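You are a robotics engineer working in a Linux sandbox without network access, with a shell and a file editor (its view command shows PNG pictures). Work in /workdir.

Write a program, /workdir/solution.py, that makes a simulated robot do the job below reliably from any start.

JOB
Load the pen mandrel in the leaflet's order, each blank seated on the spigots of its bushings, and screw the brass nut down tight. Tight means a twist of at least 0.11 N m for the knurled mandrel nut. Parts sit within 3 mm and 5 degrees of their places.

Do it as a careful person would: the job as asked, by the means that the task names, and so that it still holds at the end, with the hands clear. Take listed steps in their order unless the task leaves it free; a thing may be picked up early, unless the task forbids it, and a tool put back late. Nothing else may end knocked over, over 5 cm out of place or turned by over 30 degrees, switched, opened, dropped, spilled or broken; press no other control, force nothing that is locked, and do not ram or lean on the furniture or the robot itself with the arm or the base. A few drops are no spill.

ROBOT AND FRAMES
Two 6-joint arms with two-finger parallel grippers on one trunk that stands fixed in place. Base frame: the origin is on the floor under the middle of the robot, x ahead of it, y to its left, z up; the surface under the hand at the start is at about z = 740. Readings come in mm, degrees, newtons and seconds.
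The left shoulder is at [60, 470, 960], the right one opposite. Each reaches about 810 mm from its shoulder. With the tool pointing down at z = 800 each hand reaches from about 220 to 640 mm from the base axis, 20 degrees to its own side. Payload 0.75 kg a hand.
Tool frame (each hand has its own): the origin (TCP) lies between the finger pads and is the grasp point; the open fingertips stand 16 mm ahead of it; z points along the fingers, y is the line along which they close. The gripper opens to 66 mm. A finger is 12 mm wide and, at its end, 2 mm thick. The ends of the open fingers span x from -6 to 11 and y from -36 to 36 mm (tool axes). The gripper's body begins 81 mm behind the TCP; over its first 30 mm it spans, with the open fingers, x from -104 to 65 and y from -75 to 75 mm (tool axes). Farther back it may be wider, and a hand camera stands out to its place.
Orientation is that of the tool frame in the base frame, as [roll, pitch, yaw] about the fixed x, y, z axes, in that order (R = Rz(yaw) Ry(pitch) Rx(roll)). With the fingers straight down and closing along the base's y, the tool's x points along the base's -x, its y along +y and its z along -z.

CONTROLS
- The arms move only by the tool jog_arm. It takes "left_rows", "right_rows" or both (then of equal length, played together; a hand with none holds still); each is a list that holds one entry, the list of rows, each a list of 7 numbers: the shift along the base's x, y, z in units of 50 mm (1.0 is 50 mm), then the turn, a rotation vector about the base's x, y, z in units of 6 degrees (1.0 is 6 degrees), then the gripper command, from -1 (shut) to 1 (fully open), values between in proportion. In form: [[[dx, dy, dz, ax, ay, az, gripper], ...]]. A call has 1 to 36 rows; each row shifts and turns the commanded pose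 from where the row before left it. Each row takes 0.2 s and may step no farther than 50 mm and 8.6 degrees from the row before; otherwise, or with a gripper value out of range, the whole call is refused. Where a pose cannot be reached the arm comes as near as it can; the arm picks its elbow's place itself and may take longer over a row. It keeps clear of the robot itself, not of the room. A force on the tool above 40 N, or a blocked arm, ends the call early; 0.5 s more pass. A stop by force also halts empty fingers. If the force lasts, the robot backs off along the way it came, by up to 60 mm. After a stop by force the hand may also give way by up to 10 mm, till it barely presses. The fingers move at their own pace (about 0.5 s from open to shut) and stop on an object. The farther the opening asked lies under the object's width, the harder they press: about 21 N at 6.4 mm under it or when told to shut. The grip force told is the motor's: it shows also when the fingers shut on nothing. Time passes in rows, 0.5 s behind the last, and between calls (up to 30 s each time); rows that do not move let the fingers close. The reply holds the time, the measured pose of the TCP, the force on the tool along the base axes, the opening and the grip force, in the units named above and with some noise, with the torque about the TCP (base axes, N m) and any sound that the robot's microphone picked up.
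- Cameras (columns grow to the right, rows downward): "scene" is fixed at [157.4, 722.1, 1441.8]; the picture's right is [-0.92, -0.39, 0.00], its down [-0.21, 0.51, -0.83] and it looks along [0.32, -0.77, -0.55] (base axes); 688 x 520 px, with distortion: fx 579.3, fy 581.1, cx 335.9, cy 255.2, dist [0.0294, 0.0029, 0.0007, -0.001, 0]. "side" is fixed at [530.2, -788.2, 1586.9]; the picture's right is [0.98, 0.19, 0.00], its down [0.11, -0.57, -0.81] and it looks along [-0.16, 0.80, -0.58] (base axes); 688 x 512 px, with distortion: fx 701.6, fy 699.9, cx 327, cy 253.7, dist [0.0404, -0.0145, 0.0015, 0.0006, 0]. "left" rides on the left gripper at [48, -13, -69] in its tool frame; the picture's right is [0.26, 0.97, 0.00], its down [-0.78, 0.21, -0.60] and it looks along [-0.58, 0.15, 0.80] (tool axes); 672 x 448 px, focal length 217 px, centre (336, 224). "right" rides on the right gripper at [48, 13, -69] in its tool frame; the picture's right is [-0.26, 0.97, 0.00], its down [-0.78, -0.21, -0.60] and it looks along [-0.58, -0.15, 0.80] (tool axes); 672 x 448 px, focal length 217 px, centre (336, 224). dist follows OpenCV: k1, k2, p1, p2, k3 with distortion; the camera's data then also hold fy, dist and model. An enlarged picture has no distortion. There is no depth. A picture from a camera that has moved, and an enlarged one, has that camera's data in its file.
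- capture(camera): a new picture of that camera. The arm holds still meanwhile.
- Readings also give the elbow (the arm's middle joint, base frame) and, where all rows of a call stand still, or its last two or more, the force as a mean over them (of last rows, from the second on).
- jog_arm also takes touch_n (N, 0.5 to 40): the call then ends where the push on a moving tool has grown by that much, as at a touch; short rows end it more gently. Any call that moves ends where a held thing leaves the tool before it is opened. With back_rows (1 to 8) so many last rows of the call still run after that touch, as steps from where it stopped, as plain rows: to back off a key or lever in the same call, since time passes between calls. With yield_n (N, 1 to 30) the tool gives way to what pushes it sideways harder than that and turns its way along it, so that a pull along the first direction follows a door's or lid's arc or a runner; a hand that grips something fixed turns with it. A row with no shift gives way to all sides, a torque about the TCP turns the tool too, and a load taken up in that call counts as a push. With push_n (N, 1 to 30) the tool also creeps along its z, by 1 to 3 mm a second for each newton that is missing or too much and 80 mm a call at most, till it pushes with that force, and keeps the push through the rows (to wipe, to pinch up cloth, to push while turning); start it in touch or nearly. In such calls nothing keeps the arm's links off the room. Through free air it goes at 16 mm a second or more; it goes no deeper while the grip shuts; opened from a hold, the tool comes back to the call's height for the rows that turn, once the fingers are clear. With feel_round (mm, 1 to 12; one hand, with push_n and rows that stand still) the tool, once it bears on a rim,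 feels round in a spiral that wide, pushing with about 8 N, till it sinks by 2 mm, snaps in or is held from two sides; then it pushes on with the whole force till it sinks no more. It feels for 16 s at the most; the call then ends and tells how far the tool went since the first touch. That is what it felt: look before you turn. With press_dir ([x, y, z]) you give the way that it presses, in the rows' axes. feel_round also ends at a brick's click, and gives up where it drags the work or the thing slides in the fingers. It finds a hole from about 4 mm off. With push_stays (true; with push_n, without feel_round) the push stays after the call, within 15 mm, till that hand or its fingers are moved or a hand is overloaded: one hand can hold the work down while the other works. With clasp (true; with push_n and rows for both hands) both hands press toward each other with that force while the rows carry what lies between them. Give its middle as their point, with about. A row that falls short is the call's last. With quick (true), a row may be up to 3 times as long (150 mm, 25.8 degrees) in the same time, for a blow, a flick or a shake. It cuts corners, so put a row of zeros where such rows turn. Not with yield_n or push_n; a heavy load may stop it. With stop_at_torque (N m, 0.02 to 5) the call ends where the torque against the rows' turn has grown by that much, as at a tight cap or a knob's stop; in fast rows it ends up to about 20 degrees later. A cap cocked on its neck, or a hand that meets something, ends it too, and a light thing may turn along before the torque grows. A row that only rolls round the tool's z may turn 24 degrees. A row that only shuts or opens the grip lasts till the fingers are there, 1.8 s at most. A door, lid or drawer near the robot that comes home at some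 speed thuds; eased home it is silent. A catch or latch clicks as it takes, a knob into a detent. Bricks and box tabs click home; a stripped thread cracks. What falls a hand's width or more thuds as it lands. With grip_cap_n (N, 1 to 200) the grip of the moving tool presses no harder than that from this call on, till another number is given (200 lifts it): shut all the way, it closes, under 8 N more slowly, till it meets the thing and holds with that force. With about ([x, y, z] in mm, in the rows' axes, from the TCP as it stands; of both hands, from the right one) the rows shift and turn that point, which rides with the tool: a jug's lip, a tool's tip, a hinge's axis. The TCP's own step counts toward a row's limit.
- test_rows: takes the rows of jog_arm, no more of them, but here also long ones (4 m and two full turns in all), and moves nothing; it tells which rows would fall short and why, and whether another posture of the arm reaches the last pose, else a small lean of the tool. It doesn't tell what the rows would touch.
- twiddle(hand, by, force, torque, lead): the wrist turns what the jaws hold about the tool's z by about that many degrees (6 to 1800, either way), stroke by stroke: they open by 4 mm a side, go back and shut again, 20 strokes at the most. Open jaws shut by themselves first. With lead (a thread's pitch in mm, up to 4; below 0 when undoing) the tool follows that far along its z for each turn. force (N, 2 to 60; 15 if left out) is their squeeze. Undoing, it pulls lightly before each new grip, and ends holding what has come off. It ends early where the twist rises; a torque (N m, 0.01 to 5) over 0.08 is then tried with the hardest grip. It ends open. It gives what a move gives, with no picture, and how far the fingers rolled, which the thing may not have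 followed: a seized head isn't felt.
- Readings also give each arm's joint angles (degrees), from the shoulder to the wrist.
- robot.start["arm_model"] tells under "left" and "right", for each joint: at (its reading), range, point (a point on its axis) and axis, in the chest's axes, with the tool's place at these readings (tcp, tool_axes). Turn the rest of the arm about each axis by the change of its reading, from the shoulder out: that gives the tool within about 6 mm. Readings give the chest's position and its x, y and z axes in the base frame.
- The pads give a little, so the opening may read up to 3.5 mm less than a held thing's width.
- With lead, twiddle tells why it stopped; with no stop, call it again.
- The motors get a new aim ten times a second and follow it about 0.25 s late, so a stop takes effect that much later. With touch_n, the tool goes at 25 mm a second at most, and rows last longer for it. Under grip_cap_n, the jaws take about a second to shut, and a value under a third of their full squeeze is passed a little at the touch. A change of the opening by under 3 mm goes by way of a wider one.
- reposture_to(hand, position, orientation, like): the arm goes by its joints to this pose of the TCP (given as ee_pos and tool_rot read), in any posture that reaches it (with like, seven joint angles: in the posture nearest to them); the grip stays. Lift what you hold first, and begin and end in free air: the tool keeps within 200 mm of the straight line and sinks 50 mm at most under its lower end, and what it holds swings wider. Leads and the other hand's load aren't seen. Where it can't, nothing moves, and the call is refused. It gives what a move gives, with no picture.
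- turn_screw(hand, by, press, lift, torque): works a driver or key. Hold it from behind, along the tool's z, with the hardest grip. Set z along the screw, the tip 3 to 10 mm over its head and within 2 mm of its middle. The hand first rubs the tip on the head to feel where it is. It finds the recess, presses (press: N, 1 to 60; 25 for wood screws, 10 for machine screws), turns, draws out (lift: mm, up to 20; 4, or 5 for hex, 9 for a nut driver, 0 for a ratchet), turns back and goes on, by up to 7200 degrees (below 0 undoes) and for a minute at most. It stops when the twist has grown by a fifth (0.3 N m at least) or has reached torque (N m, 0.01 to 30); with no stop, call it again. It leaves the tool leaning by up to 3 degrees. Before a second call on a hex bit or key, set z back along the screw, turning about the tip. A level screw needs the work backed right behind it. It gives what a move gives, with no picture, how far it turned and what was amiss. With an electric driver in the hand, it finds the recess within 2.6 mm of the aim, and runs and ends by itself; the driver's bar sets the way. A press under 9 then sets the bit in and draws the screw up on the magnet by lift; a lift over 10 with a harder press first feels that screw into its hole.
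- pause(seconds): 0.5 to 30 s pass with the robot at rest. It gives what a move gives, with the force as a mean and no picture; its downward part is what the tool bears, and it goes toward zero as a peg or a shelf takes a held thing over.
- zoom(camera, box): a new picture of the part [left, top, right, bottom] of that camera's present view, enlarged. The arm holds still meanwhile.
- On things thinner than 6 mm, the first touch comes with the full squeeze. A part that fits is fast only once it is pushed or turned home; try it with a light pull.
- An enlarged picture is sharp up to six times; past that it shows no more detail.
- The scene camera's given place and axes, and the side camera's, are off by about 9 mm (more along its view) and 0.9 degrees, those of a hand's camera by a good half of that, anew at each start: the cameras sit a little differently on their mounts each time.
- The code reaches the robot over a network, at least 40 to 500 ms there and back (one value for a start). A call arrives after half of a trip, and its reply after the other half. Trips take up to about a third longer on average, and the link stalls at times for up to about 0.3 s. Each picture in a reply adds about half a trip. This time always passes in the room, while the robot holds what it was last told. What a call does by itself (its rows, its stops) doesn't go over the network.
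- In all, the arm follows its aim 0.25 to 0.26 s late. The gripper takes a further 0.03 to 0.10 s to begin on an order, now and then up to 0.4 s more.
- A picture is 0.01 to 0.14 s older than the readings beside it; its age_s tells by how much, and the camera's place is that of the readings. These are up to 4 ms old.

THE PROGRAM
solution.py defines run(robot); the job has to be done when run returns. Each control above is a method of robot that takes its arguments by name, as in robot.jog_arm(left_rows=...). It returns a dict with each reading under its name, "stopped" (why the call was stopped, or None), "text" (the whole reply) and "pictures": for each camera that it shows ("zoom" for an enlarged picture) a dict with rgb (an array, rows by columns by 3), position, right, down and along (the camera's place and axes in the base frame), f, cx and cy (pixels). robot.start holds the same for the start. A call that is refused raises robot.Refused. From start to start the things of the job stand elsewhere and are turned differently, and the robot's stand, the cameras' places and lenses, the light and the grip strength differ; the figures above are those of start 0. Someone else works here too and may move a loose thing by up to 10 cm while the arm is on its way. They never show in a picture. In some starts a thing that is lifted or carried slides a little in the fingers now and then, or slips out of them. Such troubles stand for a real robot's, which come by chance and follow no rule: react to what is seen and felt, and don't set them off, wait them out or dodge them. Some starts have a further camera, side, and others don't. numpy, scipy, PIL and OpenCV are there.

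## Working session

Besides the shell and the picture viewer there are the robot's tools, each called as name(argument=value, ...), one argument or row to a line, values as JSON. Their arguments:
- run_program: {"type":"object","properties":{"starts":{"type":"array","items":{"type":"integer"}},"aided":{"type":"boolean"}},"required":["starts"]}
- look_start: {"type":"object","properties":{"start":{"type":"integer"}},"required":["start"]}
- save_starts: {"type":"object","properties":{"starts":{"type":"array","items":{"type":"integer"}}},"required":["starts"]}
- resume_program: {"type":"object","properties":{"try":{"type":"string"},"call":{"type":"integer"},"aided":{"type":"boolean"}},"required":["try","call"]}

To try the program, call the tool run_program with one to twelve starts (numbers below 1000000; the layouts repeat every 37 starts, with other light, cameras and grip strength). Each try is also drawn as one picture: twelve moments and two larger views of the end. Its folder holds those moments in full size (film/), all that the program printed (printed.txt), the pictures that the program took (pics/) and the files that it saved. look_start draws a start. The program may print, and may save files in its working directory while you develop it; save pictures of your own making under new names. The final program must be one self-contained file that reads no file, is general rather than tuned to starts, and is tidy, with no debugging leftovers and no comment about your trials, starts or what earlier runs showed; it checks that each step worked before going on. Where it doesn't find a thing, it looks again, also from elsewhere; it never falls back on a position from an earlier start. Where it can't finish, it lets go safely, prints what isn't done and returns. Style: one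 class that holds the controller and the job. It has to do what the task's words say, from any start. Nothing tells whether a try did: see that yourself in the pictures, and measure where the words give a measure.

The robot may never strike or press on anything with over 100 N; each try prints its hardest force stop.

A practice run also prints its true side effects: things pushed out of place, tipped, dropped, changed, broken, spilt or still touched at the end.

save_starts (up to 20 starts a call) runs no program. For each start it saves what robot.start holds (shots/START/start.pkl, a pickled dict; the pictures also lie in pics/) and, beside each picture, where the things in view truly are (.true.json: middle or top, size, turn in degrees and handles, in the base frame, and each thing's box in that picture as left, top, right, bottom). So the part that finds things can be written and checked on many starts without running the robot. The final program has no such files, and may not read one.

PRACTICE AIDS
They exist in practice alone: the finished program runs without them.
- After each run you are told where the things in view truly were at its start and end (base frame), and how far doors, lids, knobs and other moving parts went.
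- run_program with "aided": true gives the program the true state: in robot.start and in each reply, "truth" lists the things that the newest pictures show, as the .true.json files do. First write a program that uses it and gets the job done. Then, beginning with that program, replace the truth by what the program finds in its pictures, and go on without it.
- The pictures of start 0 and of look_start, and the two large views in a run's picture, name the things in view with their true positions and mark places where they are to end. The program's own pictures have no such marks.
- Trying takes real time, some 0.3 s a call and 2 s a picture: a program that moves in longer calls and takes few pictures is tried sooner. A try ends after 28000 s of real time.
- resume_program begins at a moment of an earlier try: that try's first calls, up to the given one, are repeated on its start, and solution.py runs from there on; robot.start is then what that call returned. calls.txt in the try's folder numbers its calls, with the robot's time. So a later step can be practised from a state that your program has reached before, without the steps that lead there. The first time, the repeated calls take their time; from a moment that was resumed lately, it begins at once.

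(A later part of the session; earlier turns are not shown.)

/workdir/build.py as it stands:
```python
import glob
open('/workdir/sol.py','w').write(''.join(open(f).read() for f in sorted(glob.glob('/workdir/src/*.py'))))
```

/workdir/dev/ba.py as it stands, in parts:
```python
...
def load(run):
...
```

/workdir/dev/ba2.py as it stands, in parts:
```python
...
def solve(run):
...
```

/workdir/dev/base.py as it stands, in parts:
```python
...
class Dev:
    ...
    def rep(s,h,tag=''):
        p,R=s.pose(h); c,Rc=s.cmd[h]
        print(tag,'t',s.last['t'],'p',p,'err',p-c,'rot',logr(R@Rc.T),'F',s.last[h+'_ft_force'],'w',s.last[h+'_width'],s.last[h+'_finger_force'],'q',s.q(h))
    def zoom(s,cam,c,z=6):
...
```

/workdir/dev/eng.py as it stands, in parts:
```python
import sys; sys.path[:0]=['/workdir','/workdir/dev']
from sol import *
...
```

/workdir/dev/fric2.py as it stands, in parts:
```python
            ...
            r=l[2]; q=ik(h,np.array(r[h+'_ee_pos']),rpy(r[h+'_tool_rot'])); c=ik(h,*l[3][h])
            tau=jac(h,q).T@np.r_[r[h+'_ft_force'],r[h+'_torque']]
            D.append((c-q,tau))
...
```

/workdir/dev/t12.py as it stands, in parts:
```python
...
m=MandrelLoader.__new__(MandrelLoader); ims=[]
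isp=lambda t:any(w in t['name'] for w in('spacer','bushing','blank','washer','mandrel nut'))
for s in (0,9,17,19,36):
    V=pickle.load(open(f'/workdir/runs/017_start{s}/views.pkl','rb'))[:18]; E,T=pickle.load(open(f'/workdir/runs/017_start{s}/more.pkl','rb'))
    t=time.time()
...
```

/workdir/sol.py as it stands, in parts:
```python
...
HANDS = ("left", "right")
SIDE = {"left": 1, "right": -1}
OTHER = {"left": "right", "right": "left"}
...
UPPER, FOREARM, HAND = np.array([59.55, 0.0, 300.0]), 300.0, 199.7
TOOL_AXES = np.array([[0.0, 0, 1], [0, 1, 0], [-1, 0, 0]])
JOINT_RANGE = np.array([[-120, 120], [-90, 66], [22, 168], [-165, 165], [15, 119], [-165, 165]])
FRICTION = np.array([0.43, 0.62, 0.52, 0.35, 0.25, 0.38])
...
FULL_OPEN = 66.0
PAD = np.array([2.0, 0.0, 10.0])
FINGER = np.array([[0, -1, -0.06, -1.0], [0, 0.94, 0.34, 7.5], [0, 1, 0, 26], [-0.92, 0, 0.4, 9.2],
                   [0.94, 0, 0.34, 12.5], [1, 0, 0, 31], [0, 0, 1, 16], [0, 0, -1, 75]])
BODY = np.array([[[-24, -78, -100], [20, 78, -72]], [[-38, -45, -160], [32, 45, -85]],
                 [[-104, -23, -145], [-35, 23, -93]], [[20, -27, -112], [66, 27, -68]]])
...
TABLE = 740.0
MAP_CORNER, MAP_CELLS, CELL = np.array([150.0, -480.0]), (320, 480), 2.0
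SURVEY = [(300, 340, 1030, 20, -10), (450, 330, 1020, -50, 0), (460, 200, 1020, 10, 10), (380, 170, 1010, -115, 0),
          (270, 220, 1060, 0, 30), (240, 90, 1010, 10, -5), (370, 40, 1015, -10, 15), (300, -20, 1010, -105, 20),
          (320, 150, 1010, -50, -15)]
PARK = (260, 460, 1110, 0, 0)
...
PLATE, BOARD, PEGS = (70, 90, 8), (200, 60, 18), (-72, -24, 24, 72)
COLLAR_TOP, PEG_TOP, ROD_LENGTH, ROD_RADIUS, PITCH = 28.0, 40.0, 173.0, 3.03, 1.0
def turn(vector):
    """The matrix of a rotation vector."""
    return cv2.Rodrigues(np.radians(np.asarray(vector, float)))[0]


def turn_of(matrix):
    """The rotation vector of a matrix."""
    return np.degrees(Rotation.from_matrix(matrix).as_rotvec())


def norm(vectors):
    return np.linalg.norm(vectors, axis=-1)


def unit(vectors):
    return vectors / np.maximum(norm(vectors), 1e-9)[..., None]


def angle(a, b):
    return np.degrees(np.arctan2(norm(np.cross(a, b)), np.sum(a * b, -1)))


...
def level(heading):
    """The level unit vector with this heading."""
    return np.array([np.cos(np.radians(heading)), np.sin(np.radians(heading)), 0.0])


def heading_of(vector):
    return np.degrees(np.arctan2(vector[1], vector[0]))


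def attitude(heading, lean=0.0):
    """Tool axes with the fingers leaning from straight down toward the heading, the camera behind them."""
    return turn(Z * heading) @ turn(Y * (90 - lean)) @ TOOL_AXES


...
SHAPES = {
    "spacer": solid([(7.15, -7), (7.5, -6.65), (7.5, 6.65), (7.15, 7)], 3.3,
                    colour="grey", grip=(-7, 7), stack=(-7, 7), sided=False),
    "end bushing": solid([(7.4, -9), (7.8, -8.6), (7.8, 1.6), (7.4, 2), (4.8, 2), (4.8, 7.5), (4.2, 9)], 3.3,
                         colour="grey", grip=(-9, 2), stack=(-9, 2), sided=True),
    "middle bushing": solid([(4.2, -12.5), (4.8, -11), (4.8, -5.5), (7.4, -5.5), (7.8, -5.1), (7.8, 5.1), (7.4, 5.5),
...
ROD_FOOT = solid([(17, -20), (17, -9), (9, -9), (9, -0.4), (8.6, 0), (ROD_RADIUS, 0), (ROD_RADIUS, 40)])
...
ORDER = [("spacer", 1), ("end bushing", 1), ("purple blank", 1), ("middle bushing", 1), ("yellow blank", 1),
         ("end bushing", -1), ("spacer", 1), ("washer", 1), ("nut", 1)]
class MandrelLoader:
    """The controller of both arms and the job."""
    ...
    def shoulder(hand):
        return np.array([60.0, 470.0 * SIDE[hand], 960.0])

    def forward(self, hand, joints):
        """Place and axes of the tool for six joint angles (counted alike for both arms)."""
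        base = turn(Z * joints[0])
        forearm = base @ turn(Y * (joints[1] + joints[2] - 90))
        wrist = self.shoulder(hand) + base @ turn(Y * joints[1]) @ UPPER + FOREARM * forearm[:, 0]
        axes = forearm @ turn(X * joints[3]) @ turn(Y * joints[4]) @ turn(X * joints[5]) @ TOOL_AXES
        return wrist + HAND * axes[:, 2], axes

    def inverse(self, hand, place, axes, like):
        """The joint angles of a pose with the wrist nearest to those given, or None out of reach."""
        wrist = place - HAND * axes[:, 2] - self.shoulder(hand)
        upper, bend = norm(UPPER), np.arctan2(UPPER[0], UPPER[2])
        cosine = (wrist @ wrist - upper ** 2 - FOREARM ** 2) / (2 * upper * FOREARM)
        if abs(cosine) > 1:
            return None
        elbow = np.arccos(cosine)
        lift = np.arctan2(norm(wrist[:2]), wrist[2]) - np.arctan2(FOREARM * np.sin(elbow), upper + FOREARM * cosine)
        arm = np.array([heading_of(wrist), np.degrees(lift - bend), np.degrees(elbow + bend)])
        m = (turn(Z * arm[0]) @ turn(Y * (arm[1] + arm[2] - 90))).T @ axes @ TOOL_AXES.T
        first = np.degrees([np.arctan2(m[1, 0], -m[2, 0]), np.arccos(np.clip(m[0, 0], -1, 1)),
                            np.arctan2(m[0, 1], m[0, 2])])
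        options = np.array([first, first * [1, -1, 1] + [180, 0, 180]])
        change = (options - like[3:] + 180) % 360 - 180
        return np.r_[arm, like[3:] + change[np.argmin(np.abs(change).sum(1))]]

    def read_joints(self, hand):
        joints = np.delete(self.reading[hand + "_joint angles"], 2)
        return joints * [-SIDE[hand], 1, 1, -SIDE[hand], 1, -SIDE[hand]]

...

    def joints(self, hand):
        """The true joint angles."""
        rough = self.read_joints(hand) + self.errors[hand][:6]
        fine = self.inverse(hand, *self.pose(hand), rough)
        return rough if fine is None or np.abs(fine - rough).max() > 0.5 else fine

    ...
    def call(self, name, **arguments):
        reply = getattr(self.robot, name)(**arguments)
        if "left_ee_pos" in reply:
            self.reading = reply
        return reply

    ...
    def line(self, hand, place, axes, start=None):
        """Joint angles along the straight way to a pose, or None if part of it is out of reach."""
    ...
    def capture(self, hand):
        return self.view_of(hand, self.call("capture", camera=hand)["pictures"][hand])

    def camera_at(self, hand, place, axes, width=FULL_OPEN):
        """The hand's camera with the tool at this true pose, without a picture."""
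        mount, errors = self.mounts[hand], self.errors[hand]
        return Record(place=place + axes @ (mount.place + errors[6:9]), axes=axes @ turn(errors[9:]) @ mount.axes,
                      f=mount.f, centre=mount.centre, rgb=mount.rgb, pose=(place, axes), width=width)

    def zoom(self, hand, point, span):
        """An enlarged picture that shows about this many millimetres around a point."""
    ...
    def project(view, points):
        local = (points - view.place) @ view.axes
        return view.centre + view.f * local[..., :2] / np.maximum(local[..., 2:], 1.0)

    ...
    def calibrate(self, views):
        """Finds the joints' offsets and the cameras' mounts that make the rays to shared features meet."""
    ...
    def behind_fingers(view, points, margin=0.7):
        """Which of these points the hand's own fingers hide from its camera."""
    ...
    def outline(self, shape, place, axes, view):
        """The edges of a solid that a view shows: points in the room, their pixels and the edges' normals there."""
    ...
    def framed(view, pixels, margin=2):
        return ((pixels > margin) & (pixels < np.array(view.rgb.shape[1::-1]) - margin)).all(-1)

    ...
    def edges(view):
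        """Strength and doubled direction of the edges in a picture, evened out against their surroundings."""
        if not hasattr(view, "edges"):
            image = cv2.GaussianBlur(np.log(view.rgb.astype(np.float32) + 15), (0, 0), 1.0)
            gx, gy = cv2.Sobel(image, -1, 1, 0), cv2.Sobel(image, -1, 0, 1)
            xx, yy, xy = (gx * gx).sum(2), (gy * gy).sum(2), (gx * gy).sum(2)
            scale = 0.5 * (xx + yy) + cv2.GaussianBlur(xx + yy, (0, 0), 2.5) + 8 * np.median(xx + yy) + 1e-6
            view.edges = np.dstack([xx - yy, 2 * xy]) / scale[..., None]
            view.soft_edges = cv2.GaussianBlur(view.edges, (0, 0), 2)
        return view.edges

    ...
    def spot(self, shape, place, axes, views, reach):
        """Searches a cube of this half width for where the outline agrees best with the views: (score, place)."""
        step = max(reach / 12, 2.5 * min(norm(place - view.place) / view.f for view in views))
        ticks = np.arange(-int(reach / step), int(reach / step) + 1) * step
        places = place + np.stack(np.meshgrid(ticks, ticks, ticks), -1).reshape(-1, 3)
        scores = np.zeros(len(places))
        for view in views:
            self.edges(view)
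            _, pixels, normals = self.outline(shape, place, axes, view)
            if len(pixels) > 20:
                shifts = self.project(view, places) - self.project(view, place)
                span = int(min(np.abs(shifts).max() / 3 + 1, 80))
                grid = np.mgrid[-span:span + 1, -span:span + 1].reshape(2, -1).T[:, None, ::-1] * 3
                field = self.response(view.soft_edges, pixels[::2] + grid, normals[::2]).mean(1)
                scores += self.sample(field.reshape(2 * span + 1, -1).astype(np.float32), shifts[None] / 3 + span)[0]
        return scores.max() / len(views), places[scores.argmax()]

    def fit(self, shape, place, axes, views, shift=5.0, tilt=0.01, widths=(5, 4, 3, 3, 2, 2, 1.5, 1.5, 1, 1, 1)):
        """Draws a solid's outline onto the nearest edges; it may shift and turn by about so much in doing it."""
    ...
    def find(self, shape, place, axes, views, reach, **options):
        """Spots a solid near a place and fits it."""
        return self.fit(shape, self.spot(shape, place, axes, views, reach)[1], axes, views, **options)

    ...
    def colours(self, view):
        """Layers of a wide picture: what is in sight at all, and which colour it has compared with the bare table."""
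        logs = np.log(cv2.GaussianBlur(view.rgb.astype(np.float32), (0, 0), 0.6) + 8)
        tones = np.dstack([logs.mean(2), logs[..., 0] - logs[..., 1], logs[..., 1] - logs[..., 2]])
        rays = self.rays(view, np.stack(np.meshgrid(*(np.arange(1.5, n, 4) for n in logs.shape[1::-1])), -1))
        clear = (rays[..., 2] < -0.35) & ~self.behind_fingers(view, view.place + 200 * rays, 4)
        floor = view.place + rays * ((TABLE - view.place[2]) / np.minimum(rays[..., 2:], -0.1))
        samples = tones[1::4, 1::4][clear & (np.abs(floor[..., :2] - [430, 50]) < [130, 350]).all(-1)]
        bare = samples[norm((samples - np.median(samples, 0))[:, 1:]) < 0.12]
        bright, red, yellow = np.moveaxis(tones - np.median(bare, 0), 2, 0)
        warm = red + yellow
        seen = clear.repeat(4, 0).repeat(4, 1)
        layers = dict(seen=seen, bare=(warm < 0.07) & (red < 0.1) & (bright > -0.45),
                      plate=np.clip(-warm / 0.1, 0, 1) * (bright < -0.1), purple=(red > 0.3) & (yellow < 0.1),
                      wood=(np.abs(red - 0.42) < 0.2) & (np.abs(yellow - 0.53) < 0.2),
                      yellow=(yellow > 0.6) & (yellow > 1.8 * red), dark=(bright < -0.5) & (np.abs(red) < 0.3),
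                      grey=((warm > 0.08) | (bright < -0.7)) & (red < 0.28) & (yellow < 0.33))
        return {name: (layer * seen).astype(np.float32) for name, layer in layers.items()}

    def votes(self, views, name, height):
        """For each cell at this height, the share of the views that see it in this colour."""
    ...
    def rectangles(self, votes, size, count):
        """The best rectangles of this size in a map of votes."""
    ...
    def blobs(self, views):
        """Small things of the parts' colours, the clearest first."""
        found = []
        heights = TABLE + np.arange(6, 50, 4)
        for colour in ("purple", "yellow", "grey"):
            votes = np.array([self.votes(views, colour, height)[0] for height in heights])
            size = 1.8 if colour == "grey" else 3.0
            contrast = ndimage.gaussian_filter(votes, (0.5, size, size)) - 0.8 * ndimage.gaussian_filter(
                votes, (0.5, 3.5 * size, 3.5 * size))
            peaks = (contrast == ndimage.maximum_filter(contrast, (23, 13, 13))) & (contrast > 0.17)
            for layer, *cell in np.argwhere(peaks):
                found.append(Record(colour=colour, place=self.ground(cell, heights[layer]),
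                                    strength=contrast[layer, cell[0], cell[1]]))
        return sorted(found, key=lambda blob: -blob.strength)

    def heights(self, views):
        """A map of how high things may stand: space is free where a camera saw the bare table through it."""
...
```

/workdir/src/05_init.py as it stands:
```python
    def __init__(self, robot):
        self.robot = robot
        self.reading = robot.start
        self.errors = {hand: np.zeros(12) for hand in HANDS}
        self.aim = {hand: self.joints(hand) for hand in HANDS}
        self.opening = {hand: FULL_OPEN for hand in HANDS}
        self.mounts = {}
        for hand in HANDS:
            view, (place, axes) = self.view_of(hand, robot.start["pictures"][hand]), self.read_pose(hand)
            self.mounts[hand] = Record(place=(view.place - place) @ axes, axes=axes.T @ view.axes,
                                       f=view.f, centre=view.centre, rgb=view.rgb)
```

View /workdir/m.png

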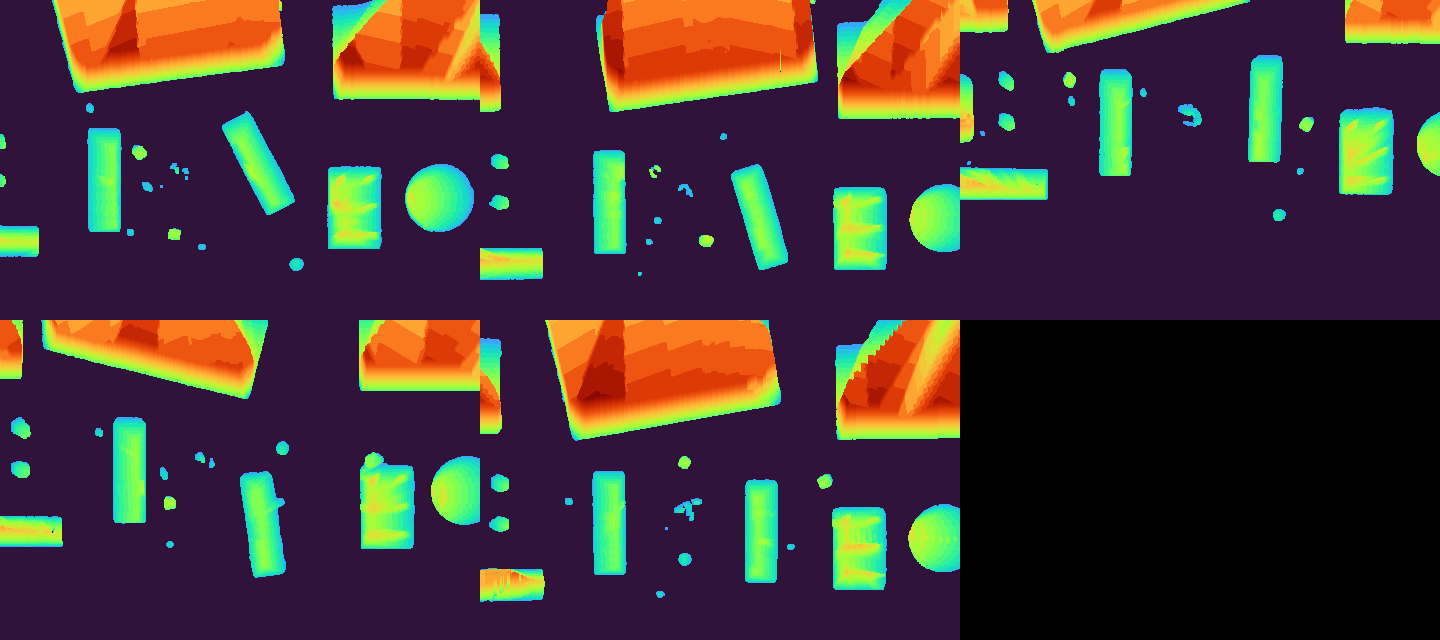

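```bash
cd /workdir
python3 - <<'E'
s=open('src/10_arm.py').read()
i=s.index('    def inverse('); j=s.index('    def read_joints')
s=s[:i]+'''    def inverse(self, hand, place, axes, limits=JOINT_RANGE):
        """The joint angles of a pose, or None where it lies out of reach or beyond the limits."""
        wrist = place - HAND * axes[:, 2] - self.shoulder(hand)
        upper, bend = norm(UPPER), np.arctan2(UPPER[0], UPPER[2])
        cosine = (wrist @ wrist - upper ** 2 - FOREARM ** 2) / (2 * upper * FOREARM)
        if abs(cosine) > 1:
            return None
        elbow = np.arccos(cosine)
        lift = np.arctan2(norm(wrist[:2]), wrist[2]) - np.arctan2(FOREARM * np.sin(elbow), upper + FOREARM * cosine)
        arm = np.array([heading_of(wrist), np.degrees(lift - bend), np.degrees(elbow + bend)])
        m = (turn(Z * arm[0]) @ turn(Y * (arm[1] + arm[2] - 90))).T @ axes @ TOOL_AXES.T
        joints = np.r_[arm, np.degrees([np.arctan2(m[1, 0], -m[2, 0]), np.arccos(np.clip(m[0, 0], -1, 1)),
                                        np.arctan2(m[0, 1], m[0, 2])])]
        return joints if ((joints >= limits[:, 0]) & (joints <= limits[:, 1])).all() else None

    def jacobian(self, hand, joints, point):
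        """Shift of a point that rides on the tool, and the tool's turn, for one degree of each joint."""
        place, axes = self.forward(hand, joints)
        columns = []
        for step in np.eye(6) * 0.01:
            p, r = self.forward(hand, joints + step)
            columns.append(np.r_[p - place + (r - axes) @ point, turn_of(r @ axes.T)] / 0.01)
        return np.array(columns).T

'''+s[j:]
s=s.replace("self.inverse(hand, *self.pose(hand), rough)","self.inverse(hand, *self.pose(hand), JOINT_RANGE + [-15, 15])")
s=s.replace('''    def joints(self''','''    def where(self, hand, point=PAD):
        """Where a point of the tool truly is."""
        place, axes = self.pose(hand)
        return place + axes @ point

    def joints(self''')
open('src/10_arm.py','w').write(s)
s=open('src/40_fit.py').read()
s=s.replace("step = max(reach / 12,","step = max(reach / 20,")
s=s.replace("""np.stack(np.meshgrid(ticks, ticks, ticks), -1).reshape(-1, 3)
        scores = np.zeros(len(places))""","""np.stack(np.meshgrid(ticks, ticks, ticks), -1).reshape(-1, len(ticks), 3)
        scores = np.zeros(places.shape[:2])""")
s=s.replace("astype(np.float32), shifts[None] / 3 + span)[0]","astype(np.float32), shifts / 3 + span)")
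s=s.replace("places[scores.argmax()]","places.reshape(-1, 3)[scores.argmax()]")
open('src/40_fit.py','w').write(s)
s=open('src/50_map.py').read()
s=s.replace("(contrast > 0.17)","(contrast > 0.3)")
s=s.replace("yellow=(yellow > 0.6) & (yellow > 1.8 * red), dark=(bright < -0.5) & (np.abs(red) < 0.3),","yellow=(yellow > 0.6) & (yellow > 1.8 * red),")
open('src/50_map.py','w').write(s)
s=open('src/05_init.py').read()
s=s.replace("        self.mounts = {}\n","""        self.held = {hand: None for hand in HANDS}
        self.loose, self.loaded, self.boards = [], [], []
        self.mandrel, self.clutter, self.relief = None, np.zeros((0, 3)), np.zeros(MAP_CELLS)
        self.mounts = {}
""")
open('src/05_init.py','w').write(s)
E
cat > src/20_move.py <<'E'
    # ---------------------------------------------------------------- moving

    def call(self, name, **arguments):
        reply = getattr(self.robot, name)(**arguments)
        if "left_ee_pos" in reply:
            self.reading = reply
        return reply

    def rows_between(self, hand, start, goal, pace):
        """Rows that take the joints evenly from one set of true angles to another."""
        count = 1
        while True:
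            poses = [self.forward(hand, q - self.errors[hand][:6]) for q in np.linspace(start, goal, count + 1)]
            rows = np.array([[*((p1 - p0) / 50), *(turn_of(r1 @ r0.T) / 6)]
                             for (p0, r0), (p1, r1) in zip(poses, poses[1:])])
            excess = max(norm(rows[:, :3]).max() / 0.8, norm(rows[:, 3:]).max() / 1.35,
                         np.abs(goal - start).max() / count / 9) / pace
            if excess <= 1:
                return rows.tolist()
            count = int(count * excess) + 1

    def play(self, hand, path, pace=1.0, rest=0, **options):
        """Commands a path of true joint angles; a move that ends early is a trouble."""
        rows = []
        for goal in path:
            rows += self.rows_between(hand, self.aim[hand], goal, pace)
            self.aim[hand] = goal
        rows += [[0.0] * 6] * rest
        grip = float(np.clip(2 * self.opening[hand] / FULL_OPEN - 1, -1, 1))
        for first in range(0, len(rows), 36):
            reply = self.call("jog_arm", **{hand + "_rows": [[row + [grip] for row in rows[first:first + 36]]]},
                              **options)
            if reply["stopped"] or "out of reach" in reply["text"]:
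                self.aim[hand] = self.joints(hand)
                raise RuntimeError(f"the {hand} arm stopped: {reply['stopped'] or 'out of reach'}")

    def set_opening(self, hand, width, **options):
        self.opening[hand] = min(width, FULL_OPEN)
        self.play(hand, [], rest=1, **options)
        return self.reading[hand + "_width"]

    def take_up_slack(self, hand):
        """In free air each joint rests within its friction band of the command: keeps the known command there."""
        joints = self.joints(hand)
        self.aim[hand] = joints + np.clip(self.aim[hand] - joints, -FRICTION, FRICTION)

    def pressing(self, hand, point=PAD):
        """How far the command lies beyond a point of the tool, apart from what friction explains."""
        joints = self.joints(hand)
        lag = self.aim[hand] - joints
        return self.jacobian(hand, joints, point)[:3] @ (lag - np.clip(lag, -FRICTION, FRICTION))

    def shift(self, hand, offset, **options):
        """Moves the command along a straight line."""
        place, axes = self.forward(hand, self.aim[hand])
        shares = np.linspace(0, 1, int(norm(offset) / 15) + 2)[1:]
        path = [self.inverse(hand, place + share * offset, axes, JOINT_RANGE + [-4, 4]) for share in shares]
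        if any(joints is None for joints in path):
            raise RuntimeError(f"the {hand} arm cannot go straight on from here")
        self.play(hand, path, **options)

    def nudge(self, hand, point, target, axes, drop, steer=0.7):
        """One short step: down by so much, and sideways toward a target against the joints' friction."""
        joints, now = self.joints(hand), self.pose(hand)[1]
        slopes = self.jacobian(hand, joints, point)
        aside = (target - self.where(hand, point)) * [1, 1, 0]
        aside *= min(1, 5 / (norm(aside) + 1e-9))
        step = np.linalg.solve(slopes, np.r_[steer * aside - drop * Z, 0.3 * steer * turn_of(axes @ now.T)])
        wrist = slopes[:2, 3:5]
        step[3:5] += 0.5 * steer * np.linalg.solve(wrist.T @ wrist + 2 * np.eye(2), wrist.T @ aside[:2])
        goal = self.aim[hand] + step
        if steer and abs(step[0]) * norm(slopes[:3, 0]) > 0.4:
            way = np.sign(step[0])
            goal[0] = joints[0] + way * max(way * (goal[0] - joints[0]), 0.8 * FRICTION[0])
        self.play(hand, [goal])

    def descend(self, hand, point, target, axes, step=3.0, steer=0.7, press=3.0):
        """Lowers a point of the tool to a target in short steps. Returns how far above it something stopped it."""
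        for _ in range(int((self.where(hand, point)[2] - target[2]) / step) + 12):
            above = self.where(hand, point)[2] - target[2]
            if above < 0.7 or -self.pressing(hand, point)[2] > press:
                break
            self.nudge(hand, point, target, axes, min(step, max(0.7 * above, 1.0)), steer)
        return self.where(hand, point)[2] - target[2]

E
cat > src/60_room.py <<'E'
    # ---------------------------------------------------------------- keeping clear

    @staticmethod
    def skin(part):
        return part.place + part.shape.points[::4] @ part.axes.T

    @staticmethod
    def slab(thing):
        """Points on a rectangular thing, a little under its top."""
        grid = np.meshgrid(*(np.linspace(-n / 2, n / 2, n // 5 + 1) for n in thing.size[:2]), [thing.size[2] - 4])
        return thing.place + np.stack(grid, -1).reshape(-1, 3) @ thing.axes.T

    @staticmethod
    def post(foot, top, radius):
        ring = radius * np.array([level(heading) for heading in range(0, 360, 60)])
        return (np.linspace(foot, top, int(norm(top - foot) / 4) + 2)[:, None] + ring).reshape(-1, 3)

    def obstacles(self, around=None, without=None, rod=True):
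        """Points on all that stands on the table."""
        clouds = [self.clutter, *(self.skin(part) for part in self.loose + self.loaded if part is not without)]
        for board in self.boards:
            feet = [board.place + along * board.axes[:, 0] for along in PEGS]
            clouds += [self.slab(board), *(self.post(foot + BOARD[2] * Z, foot + PEG_TOP * Z, 3.5) for foot in feet
                                           if without is None or norm((without.place - foot)[:2]) > 9)]
        if self.mandrel:
            collar = self.mandrel.collar
            clouds += [self.slab(self.mandrel), collar + ROD_FOOT.points[::3]]
            clouds += [self.post(collar, self.mandrel.tip, ROD_RADIUS)] * rod
        cloud = np.vstack(clouds)
        return cloud if around is None else cloud[norm(cloud[:, :2] - around[:2]) < 260]

    def clearance(self, hand, joints, width, cloud, load=None):
        """The least gap between these points or the table and the arm, its fingers and what they hold."""
        place, axes = self.forward(hand, joints)
        local = (cloud - place) @ axes
        gaps = [40.0, *(place + np.array(list(product(*box.T))) @ axes.T for box in BODY)]
        gaps[1:] = [corners[:, 2].min() - TABLE - 5 for corners in gaps[1:]]
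        near = local[norm(local + 60 * Z) < 170]
        if len(near):
            folded = np.c_[near[:, 0], np.abs(near[:, 1]) - width / 2, near[:, 2]]
            gaps.append((folded @ FINGER[:, :3].T - FINGER[:, 3]).max(1).min())
            gaps += [norm(near - np.clip(near, *box)).min() - 3 for box in BODY]
            if load:
                inside = (near - load.place) @ load.axes
                gaps.append(norm(inside - Z * np.clip(inside[:, 2:], load.shape.low, load.shape.high)).min()
                            - 1.2 * load.shape.radius)
        tall = cloud[cloud[:, 2] > TABLE + 70]
        wrist = place - HAND * axes[:, 2]
        elbow = self.shoulder(hand) + turn(Z * joints[0]) @ turn(Y * joints[1]) @ UPPER
        for end in (wrist + 50 * axes[:, 2], elbow) if len(tall) else ():
            shares = np.clip((tall - wrist) @ (end - wrist) / norm(end - wrist) ** 2, 0, 1)
            gaps.append(norm(tall - wrist - shares[:, None] * (end - wrist)).min() - 50)
        return min(gaps)

    def raised(self, hand, joints, height, inward):
        """The joints with the hand lifted to a height and drawn toward the shoulder, as far as that needs."""
        place, axes = self.forward(hand, joints)
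        toward = unit((self.shoulder(hand) - place) * [1, 1, 0])
        place[2] = max(place[2], height)
        for way in range(inward, 200, 20):
            found = self.inverse(hand, place + way * toward, axes, JOINT_RANGE + np.outer([0, 0, 0, 1, 1, 1], [-20, 20]))
            if found is not None:
                return np.clip(found, *JOINT_RANGE.T)
        return joints

    def travel(self, hand, goal):
        """Takes the arm to these joint angles by the first way that keeps well clear of everything."""
        if self.mandrel and SIDE[hand] * self.pose(OTHER[hand])[0][1] > 60 - PARK[1] and not self.held[OTHER[hand]]:
            self.park(OTHER[hand])
        self.follow(hand, goal)

    def follow(self, hand, goal):
        start, cloud, width = self.joints(hand), self.obstacles(), self.reading[hand + "_width"]
        ends = [(self.forward(hand, q)[0], self.clearance(hand, q, width, cloud, self.held[hand])) for q in (start, goal)]
        detours = [(0, 0), (880, 0), (1030, 0), (880, 60), (1050, 60), (1090, 120)]
        best = None
        for up, down in sorted(product(range(len(detours)), repeat=2), key=sum):
            path = [start, self.raised(hand, start, *detours[up]), self.raised(hand, goal, *detours[down]), goal]
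            spare = 0.0
            for joints in np.vstack([np.linspace(a, b, int(np.abs((b - a) / [2, 2, 2, 5, 5, 8]).max()) + 1,
                                                 endpoint=False) for a, b in zip(path, path[1:])]):
                place = self.forward(hand, joints)[0]
                wanted = min(22, *(gap - 2 + 0.15 * norm(place - end) for end, gap in ends))
                floor = min(TABLE + 90, *(end[2] - 5 for end, _ in ends))
                spare = min(spare, place[2] - floor, self.clearance(hand, joints, width, cloud, self.held[hand]) - wanted)
                if best and spare <= best[0]:
                    break
            if best is None or spare > best[0]:
                best = spare, path
            if spare == 0:
                break
        if best[0] < -12:
            raise RuntimeError(f"no clear way for the {hand} arm")
        self.play(hand, [joints for joints in best[1][1:3] for _ in range(2)] + [goal], rest=2)
        self.take_up_slack(hand)

    def station(self, hand, pose):
        """The joint angles of a survey or parking pose, mirrored for the right hand."""
        x, y, z, heading, lean = pose
        return self.inverse(hand, np.array([x, y * SIDE[hand], z], float), attitude(heading * SIDE[hand], lean))

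    def park(self, hand):
        self.follow(hand, self.station(hand, PARK))

E
cat > src/70_stock.py <<'E'
    # ---------------------------------------------------------------- taking stock

    def survey(self):
        """Looks over the whole table with both hands, and finds the mandrel, the loose parts and all else."""
        views = []
        for hand in HANDS:
            self.park(OTHER[hand])
            self.set_opening(hand, FULL_OPEN)
            for pose in SURVEY:
                self.travel(hand, self.station(hand, pose))
                views.append(self.capture(hand))
        if not self.mandrel and self.calibrate(views) > 0.15:
            raise RuntimeError("the pictures of the table do not agree")
        self.chart(views)
        self.take_stock(self.blobs(views))

    def chart(self, views):
        for view in views:
            view.layers = self.colours(view)
        self.relief = self.heights(views)
        self.boards = [board for board in self.rectangles(self.votes(views, "wood", TABLE + BOARD[2])[0], BOARD, 4)
                       if board.score > 0.66]
        if not self.mandrel:
            plate = self.rectangles(self.votes(views, "plate", TABLE + PLATE[2])[0], PLATE, 1)[0]
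            plate.collar = plate.place + COLLAR_TOP * Z
            plate.tip, plate.seen = plate.collar + ROD_LENGTH * Z, False
            self.mandrel = plate
        self.loose = []
        self.note_clutter()

    def note_clutter(self):
        """Turns the map of heights into points, but for the things whose shape is known."""
        ground, relief = self.ground(np.stack(np.indices(MAP_CELLS), -1)), self.relief.copy()
        for thing in [self.mandrel, *self.boards]:
            relief[(np.abs((ground - thing.place) @ thing.axes)[..., :2] < np.divide(thing.size[:2], 2) + 8).all(-1)] = 0
        for part in self.loose:
            for along in np.linspace(part.shape.low, part.shape.high, 4):
                relief[norm((ground - part.place - along * part.axes[:, 2])[..., :2]) < part.shape.radius + 10] = 0
        relief = cv2.morphologyEx(relief, cv2.MORPH_OPEN, np.ones((4, 4)))[::3, ::3]
        lower = cv2.erode(relief, np.ones((3, 3)))
        self.clutter = np.vstack([ground[::3, ::3][(relief > height - 4) & (lower <= height + 4)] + height * Z
                                  for height in range(8, 280, 8)])

    def sights(self, camera, places):
        """How good a camera's view of each of these places is; nought where something is in the way."""
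        rays = unit(camera.place - places)
        steps = places[:, None] + rays[:, None] * np.arange(30, 280, 6)[:, None]
        cells = np.clip((steps[..., :2] - MAP_CORNER) / CELL, 0, np.subtract(MAP_CELLS, 1)).astype(int)
        blocked = (steps[..., 2] < TABLE + cv2.dilate(self.relief, np.ones((5, 5)))[cells[..., 0], cells[..., 1]]).any(1)
        by_rod = (norm((steps - self.mandrel.tip)[..., :2]) < 14) & (steps[..., 2] < self.mandrel.tip[2] + 10)
        blocked |= by_rod.any(1) & (norm((places - self.mandrel.tip)[:, :2]) > 5)
        free = self.framed(camera, self.project(camera, places), 40) & ~self.behind_fingers(camera, places, 7)
        slant = np.exp(-((angle(rays, Z) - 30) / 25) ** 2)
        return free * np.where(blocked, 0.1, 1) * slant * (300 / norm(camera.place - places)) ** 2

    def inspect(self, places, spans):
        """Enlarged pictures of each place, from two of the survey's poses that lie well apart."""
        stations = [(hand, self.station(hand, pose)) for hand in HANDS[::-1] for pose in SURVEY]
        cameras = [self.camera_at(hand, *self.forward(hand, joints)) for hand, joints in stations]
        merit = np.array([self.sights(camera, places) for camera in cameras])
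        rays = np.array([camera.place - places for camera in cameras])
        first = merit.argmax(0)
        second = (merit * np.minimum(angle(rays, rays[first, range(len(places))]), 40) ** 2).argmax(0)
        views = [[] for _ in places]
        for number, (hand, joints) in enumerate(stations):
            wanted = np.flatnonzero((first == number) | (second == number))
            if len(wanted):
                self.travel(hand, joints)
            for i in wanted:
                views[i].append(self.zoom(hand, places[i], spans[i]))
        return views

    @staticmethod
    def postures(shape):
        """The ways in which a part can rest."""
        standing = [turn(Z * heading) for heading in range(0, 90 if shape.square else 1, 15)]
        lying = [turn(Z * heading) @ turn(Y * 90) for heading in range(0, 360 if shape.sided else 180, 15)]
        return standing + [turn(X * 180)] * shape.sided + lying * int(shape.high > 5)

    def support(self, place):
        """The height of the table, board or plate under a place."""
        return TABLE + max([thing.size[2] for thing in [self.mandrel, *self.boards] if (
            np.abs((place - thing.place) @ thing.axes)[:2] < np.divide(thing.size[:2], 2) + 2).all()], default=0)

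    def identify(self, blob, views):
        """The best fit of each kind of part that has the blob's colour."""
        found = []
        for kind, shape in SHAPES.items():
            if shape.colour != blob.colour:
                continue
            tries = [(*self.spot(shape, blob.place, axes, views, max(shape.high, 13)), axes)
                     for axes in self.postures(shape)]
            for _, place, axes in sorted(tries, key=lambda t: -t[0])[:3]:
                part = self.fit(shape, place, axes, views, tilt=(0.01, 0.01, 8) if abs(axes[2, 2]) > 0.5 else (3, 3, 8))
                part.kind, part.shape = kind, shape
                part.gap = self.skin(part)[:, 2].min() - self.support(part.place)
                part.merit = part.score - 0.1 * min((part.gap / 6) ** 2, 1 if part.gap > 0 else 4)
                found.append(part)
        return found

    def take_stock(self, blobs):
        """Tells the parts among the blobs by enlarged pictures, and measures the mandrel."""
        mandrel = self.mandrel
        screws = mandrel.place + np.array(list(product((-25, 25), (-35, 35), [0]))) @ mandrel.axes.T
        blobs = [blob for blob in blobs if norm((blob.place - mandrel.collar)[:2]) > 18
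                 and norm((blob.place - screws)[:, :2]).min() > 5 and blob.place[0] < 690 and abs(blob.place[1]) < 440]
        missing = [kind for kind, _ in ORDER[len(self.loaded):]]
        for batch in (blobs[:len(missing) + 2], blobs[len(missing) + 2:len(missing) + 10]):
            if not missing or not batch:
                break
            views = self.inspect(np.array([blob.place for blob in batch] + [mandrel.collar] * (not mandrel.seen)),
                                 [50 if blob.colour == "grey" else 80 for blob in batch] + [60])
            if not mandrel.seen:
                foot = self.find(ROD_FOOT, mandrel.collar, UPRIGHT, views[-1], 10)
                mandrel.collar, mandrel.tip, mandrel.seen = foot.place, foot.place + ROD_LENGTH * Z, True
            fits = [part for blob, pair in zip(batch, views) for part in self.identify(blob, pair)]
            for part in sorted(fits, key=lambda part: -part.merit):
                if part.merit > 0.4 and part.kind in missing and all(norm(part.place - other.place) > 12
                                                                     for other in self.loose):
                    missing.remove(part.kind)
                    self.loose.append(part)
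        self.note_clutter()

E
python3 build.py
cat > dev/lab.py <<'E'
import sys,os,pickle,time; sys.path[:0]=['/workdir','/workdir/dev']
from sol import *
np.set_printoptions(precision=1,suppress=True,linewidth=200)
isp=lambda t:any(w in t['name'] for w in('spacer','bushing','blank','washer','mandrel nut'))
class Lab(MandrelLoader):
    """logs everything to log.txt, keeps views"""
    def __init__(s,robot,state=None):
        s.views=[]; s.n=0; s.f=open('log.txt','w'); s.trace=[]; s.ident=[]
        if 'right' not in robot.start.get('pictures',{}) or 'left' not in robot.start['pictures']:
            st=dict(robot.pause(seconds=.5)); st['pictures']={h:robot.capture(camera=h)['pictures'][h] for h in HANDS}; robot.start=st
        super().__init__(robot); s.truth=robot.start.get('truth'); s.views=[]
        if state:
            d=pickle.load(open(state,'rb')); s.n=d.pop('n'); s.__dict__.update(d)
    def log(s,*a): print('[%d %.0f]'%(s.n,s.reading['t']),*['%.2f'%x if isinstance(x,float) else x for x in a],file=s.f,flush=True)
    def checkpoint(s,tag):
        s.log('checkpoint',tag)
        pickle.dump({k:getattr(s,k) for k in('n','errors','aim','opening','held','loose','loaded','boards','mandrel','clutter','relief')},open('state_%s.pkl'%tag,'wb'))
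    def call(s,name,**kw):
        r=super().call(name,**kw); s.n+=1
        if r.get('truth'): s.truth=r['truth']
        if 'left_ee_pos' in r: s.trace.append(dict(n=s.n,t=r['t'],name=name,**{h:(s.aim[h].copy(),s.joints(h),s.where(h),r[h+'_ft_force'],r[h+'_torque'],r[h+'_width']) for h in HANDS}))
        x=[l for l in r['text'].split('\n') if l and not l.startswith(('left_','right_','chest','t:','taken')) and 'joints allow' not in l and 'stops so far' not in l and 'times; it has' not in l]
        if x: s.log(name,str(x)[:300])
        return r
    def view_of(s,h,p):
        v=super().view_of(h,p); v.call=s.n; s.views.append(v); return v
    def save(s):
        for v in s.views:
            for k in('layers','edges','soft_edges'): v.__dict__.pop(k,None)
        pickle.dump((s.views,s.trace,s.ident),open('views.pkl','wb'))
    def identify(s,blob,views):
        r=super().identify(blob,views); s.ident.append((blob,views)); r.sort(key=lambda p:-p.merit)
        s.log('blob',blob.colour,float(blob.strength),blob.place,*['%s %.2f g%.0f z%.1f'%(p.kind[:3],p.score,p.gap,p.axes[2,2]) for p in r[:4]]); return r
    def rep(s,h,tag=''):
        p,R=s.pose(h); r=s.reading
        s.log(tag,'p',s.where(h),'z',R[:,2]*10,'F',r[h+'_ft_force'],'M',r[h+'_torque'],'w',r[h+'_width'],r[h+'_finger_force'],'press',s.pressing(h))
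def offline(state):
    m=MandrelLoader.__new__(MandrelLoader); m.__dict__.update(pickle.load(open(state,'rb'))); return m
def overlay(m,shape,place,axes,view,half=None,col=(0,255,0)):
    img=view.rgb[...,::-1].astype(np.float32); img=np.clip(255*(img/np.percentile(img,99))**.7,0,255).astype(np.uint8).copy()
    for p in m.outline(shape,place,axes,view)[1]: cv2.circle(img,tuple(int(x) for x in np.round(p*16)),10,col,-1,cv2.LINE_AA,4)
    if half:
        x,y=m.project(view,place).astype(int); img=cv2.copyMakeBorder(img,half*2,half*2,half*2,half*2,0)[y+half:y+3*half,x+half:x+3*half]
    return img
E
cat > solution.py <<'E'
import sys; sys.path.insert(0,'/workdir/dev')
from lab import *
def run(robot):
    m=Lab(robot)
    try:
        m.survey(); m.checkpoint('survey')
        for p in m.loose: m.log(p.kind,p.place,p.axes[:,2])
        m.log('collar',m.mandrel.collar)
    finally: m.save()
E
```

```text
(no output)
```

run_program(
  starts=[12,4],
)

```text
start 12: the program ran to its end; ended at 147 s after 77 calls; force stops 0; side effects: none; picture: runs/018_start12/film.png
truly, at the start (base frame, mm): black spacer middle [237.0, 337.0, 747.0], turned 49.0 degrees; end bushing middle [440.0, 340.0, 749.0], turned 84.0 degrees; purple pen blank middle [420.0, 39.0, 766.0], turned -43.0 degrees; middle bushing middle [344.0, 54.0, 752.0], turned -23.0 degrees; yellow pen blank middle [328.0, 208.0, 762.0], turned 137.0 degrees; end bushing middle [407.0, -30.0, 767.0], turned -90.0 degrees; black spacer middle [346.0, -78.0, 747.0], turned -5.0 degrees; nylon washer middle [311.0, -30.0, 768.0], turned -90.0 degrees; knurled mandrel nut middle [403.0, -112.0, 748.0], turned -109.0 degrees; maple peg middle [273.0, -203.0, 784.0], turned -90.0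 degrees; maple peg middle [328.0, -203.0, 784.0], turned -90.0 degrees; maple peg middle [383.0, -203.0, 784.0], turned -90.0 degrees; right peg board middle [383.0, -30.0, 760.0], turned -90.0 degrees; left peg board middle [383.0, 270.0, 760.0], turned -90.0 degrees; maple peg middle [273.0, -257.0, 784.0], turned -90.0 degrees; maple peg middle [328.0, -257.0, 784.0], turned -90.0 degrees
truly, at the end (base frame, mm): black spacer middle [237.0, 337.0, 747.0], turned 49.0 degrees; end bushing middle [440.0, 340.0, 749.0], turned 84.0 degrees; purple pen blank middle [420.0, 39.0, 766.0], turned -43.0 degrees; middle bushing middle [344.0, 54.0, 752.0], turned -23.0 degrees; yellow pen blank middle [328.0, 208.0, 762.0], turned 137.0 degrees; end bushing middle [407.0, -30.0, 767.0], turned -90.0 degrees; black spacer middle [346.0, -78.0, 747.0], turned -5.0 degrees; nylon washer middle [311.0, -30.0, 768.0], turned -90.0 degrees; knurled mandrel nut middle [403.0, -112.0, 748.0], turned -109.0 degrees; right peg board middle [383.0, -30.0, 760.0], turned -90.0 degrees; maple peg middle [328.0, -203.0, 784.0], turned -90.0 degrees; maple peg middle [273.0, -203.0, 784.0], turned -90.0 degrees; maple peg middle [383.0, -203.0, 784.0], turned -90.0 degrees; mug tree post middle [363.0, -580.0, 862.0], turned -90.0 degrees; maple peg middle [328.0, -257.0, 784.0], turned -90.0 degrees; maple peg middle [273.0, -257.0, 784.0], turned -90.0 degrees

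start 4: the program ran to its end; ended at 207 s after 103 calls; force stops 0; side effects: none; picture: runs/018_start4/film.png
truly, at the start (base frame, mm): black spacer middle [286.0, -42.0, 747.0], turned 164.0 degrees; end bushing middle [496.0, -82.0, 747.0], turned 86.0 degrees; purple pen blank middle [575.0, -154.0, 766.0], turned 73.0 degrees; middle bushing middle [408.0, -77.0, 753.0], turned -99.0 degrees; yellow pen blank middle [386.0, -233.0, 762.0], turned 65.0 degrees; end bushing middle [458.0, -156.0, 767.0], turned -85.0 degrees; black spacer middle [344.0, -273.0, 763.0], turned -175.0 degrees; nylon washer middle [363.0, -165.0, 768.0], turned -85.0 degrees; knurled mandrel nut middle [341.0, -265.0, 748.0], turned 80.0 degrees; maple peg middle [433.0, -407.0, 784.0], turned -90.0 degrees; maple peg middle [378.0, -407.0, 784.0], turned -90.0 degrees; maple peg middle [433.0, -353.0, 784.0], turned -90.0 degrees; maple peg middle [378.0, -353.0, 784.0], turned -90.0 degrees; maple peg middle [323.0, -407.0, 784.0], turned -90.0 degrees; maple peg middle [323.0, -353.0, 784.0], turned -90.0 degrees; dowel board middle [378.0, -380.0, 749.0], turned -90.0 degrees
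truly, at the end (base frame, mm): black spacer middle [286.0, -42.0, 747.0], turned 164.0 degrees; end bushing middle [496.0, -82.0, 747.0], turned 86.0 degrees; purple pen blank middle [575.0, -154.0, 766.0], turned 73.0 degrees; middle bushing middle [408.0, -77.0, 753.0], turned -99.0 degrees; yellow pen blank middle [386.0, -233.0, 762.0], turned 65.0 degrees; end bushing middle [458.0, -156.0, 767.0], turned -85.0 degrees; black spacer middle [344.0, -273.0, 763.0], turned -175.0 degrees; nylon washer middle [363.0, -165.0, 768.0], turned -85.0 degrees; knurled mandrel nut middle [341.0, -265.0, 748.0], turned 80.0 degrees; left peg board middle [433.0, 120.0, 760.0], turned -90.0 degrees; right peg board middle [434.0, -158.0, 760.0], turned -85.0 degrees; maple peg middle [323.0, -407.0, 784.0], turned -90.0 degrees; maple peg middle [323.0, -353.0, 784.0], turned -90.0 degrees; maple peg middle [378.0, -407.0, 784.0], turned -90.0 degrees; maple peg middle [378.0, -353.0, 784.0], turned -90.0 degrees; maple peg middle [433.0, -407.0, 784.0], turned -90.0 degrees
```

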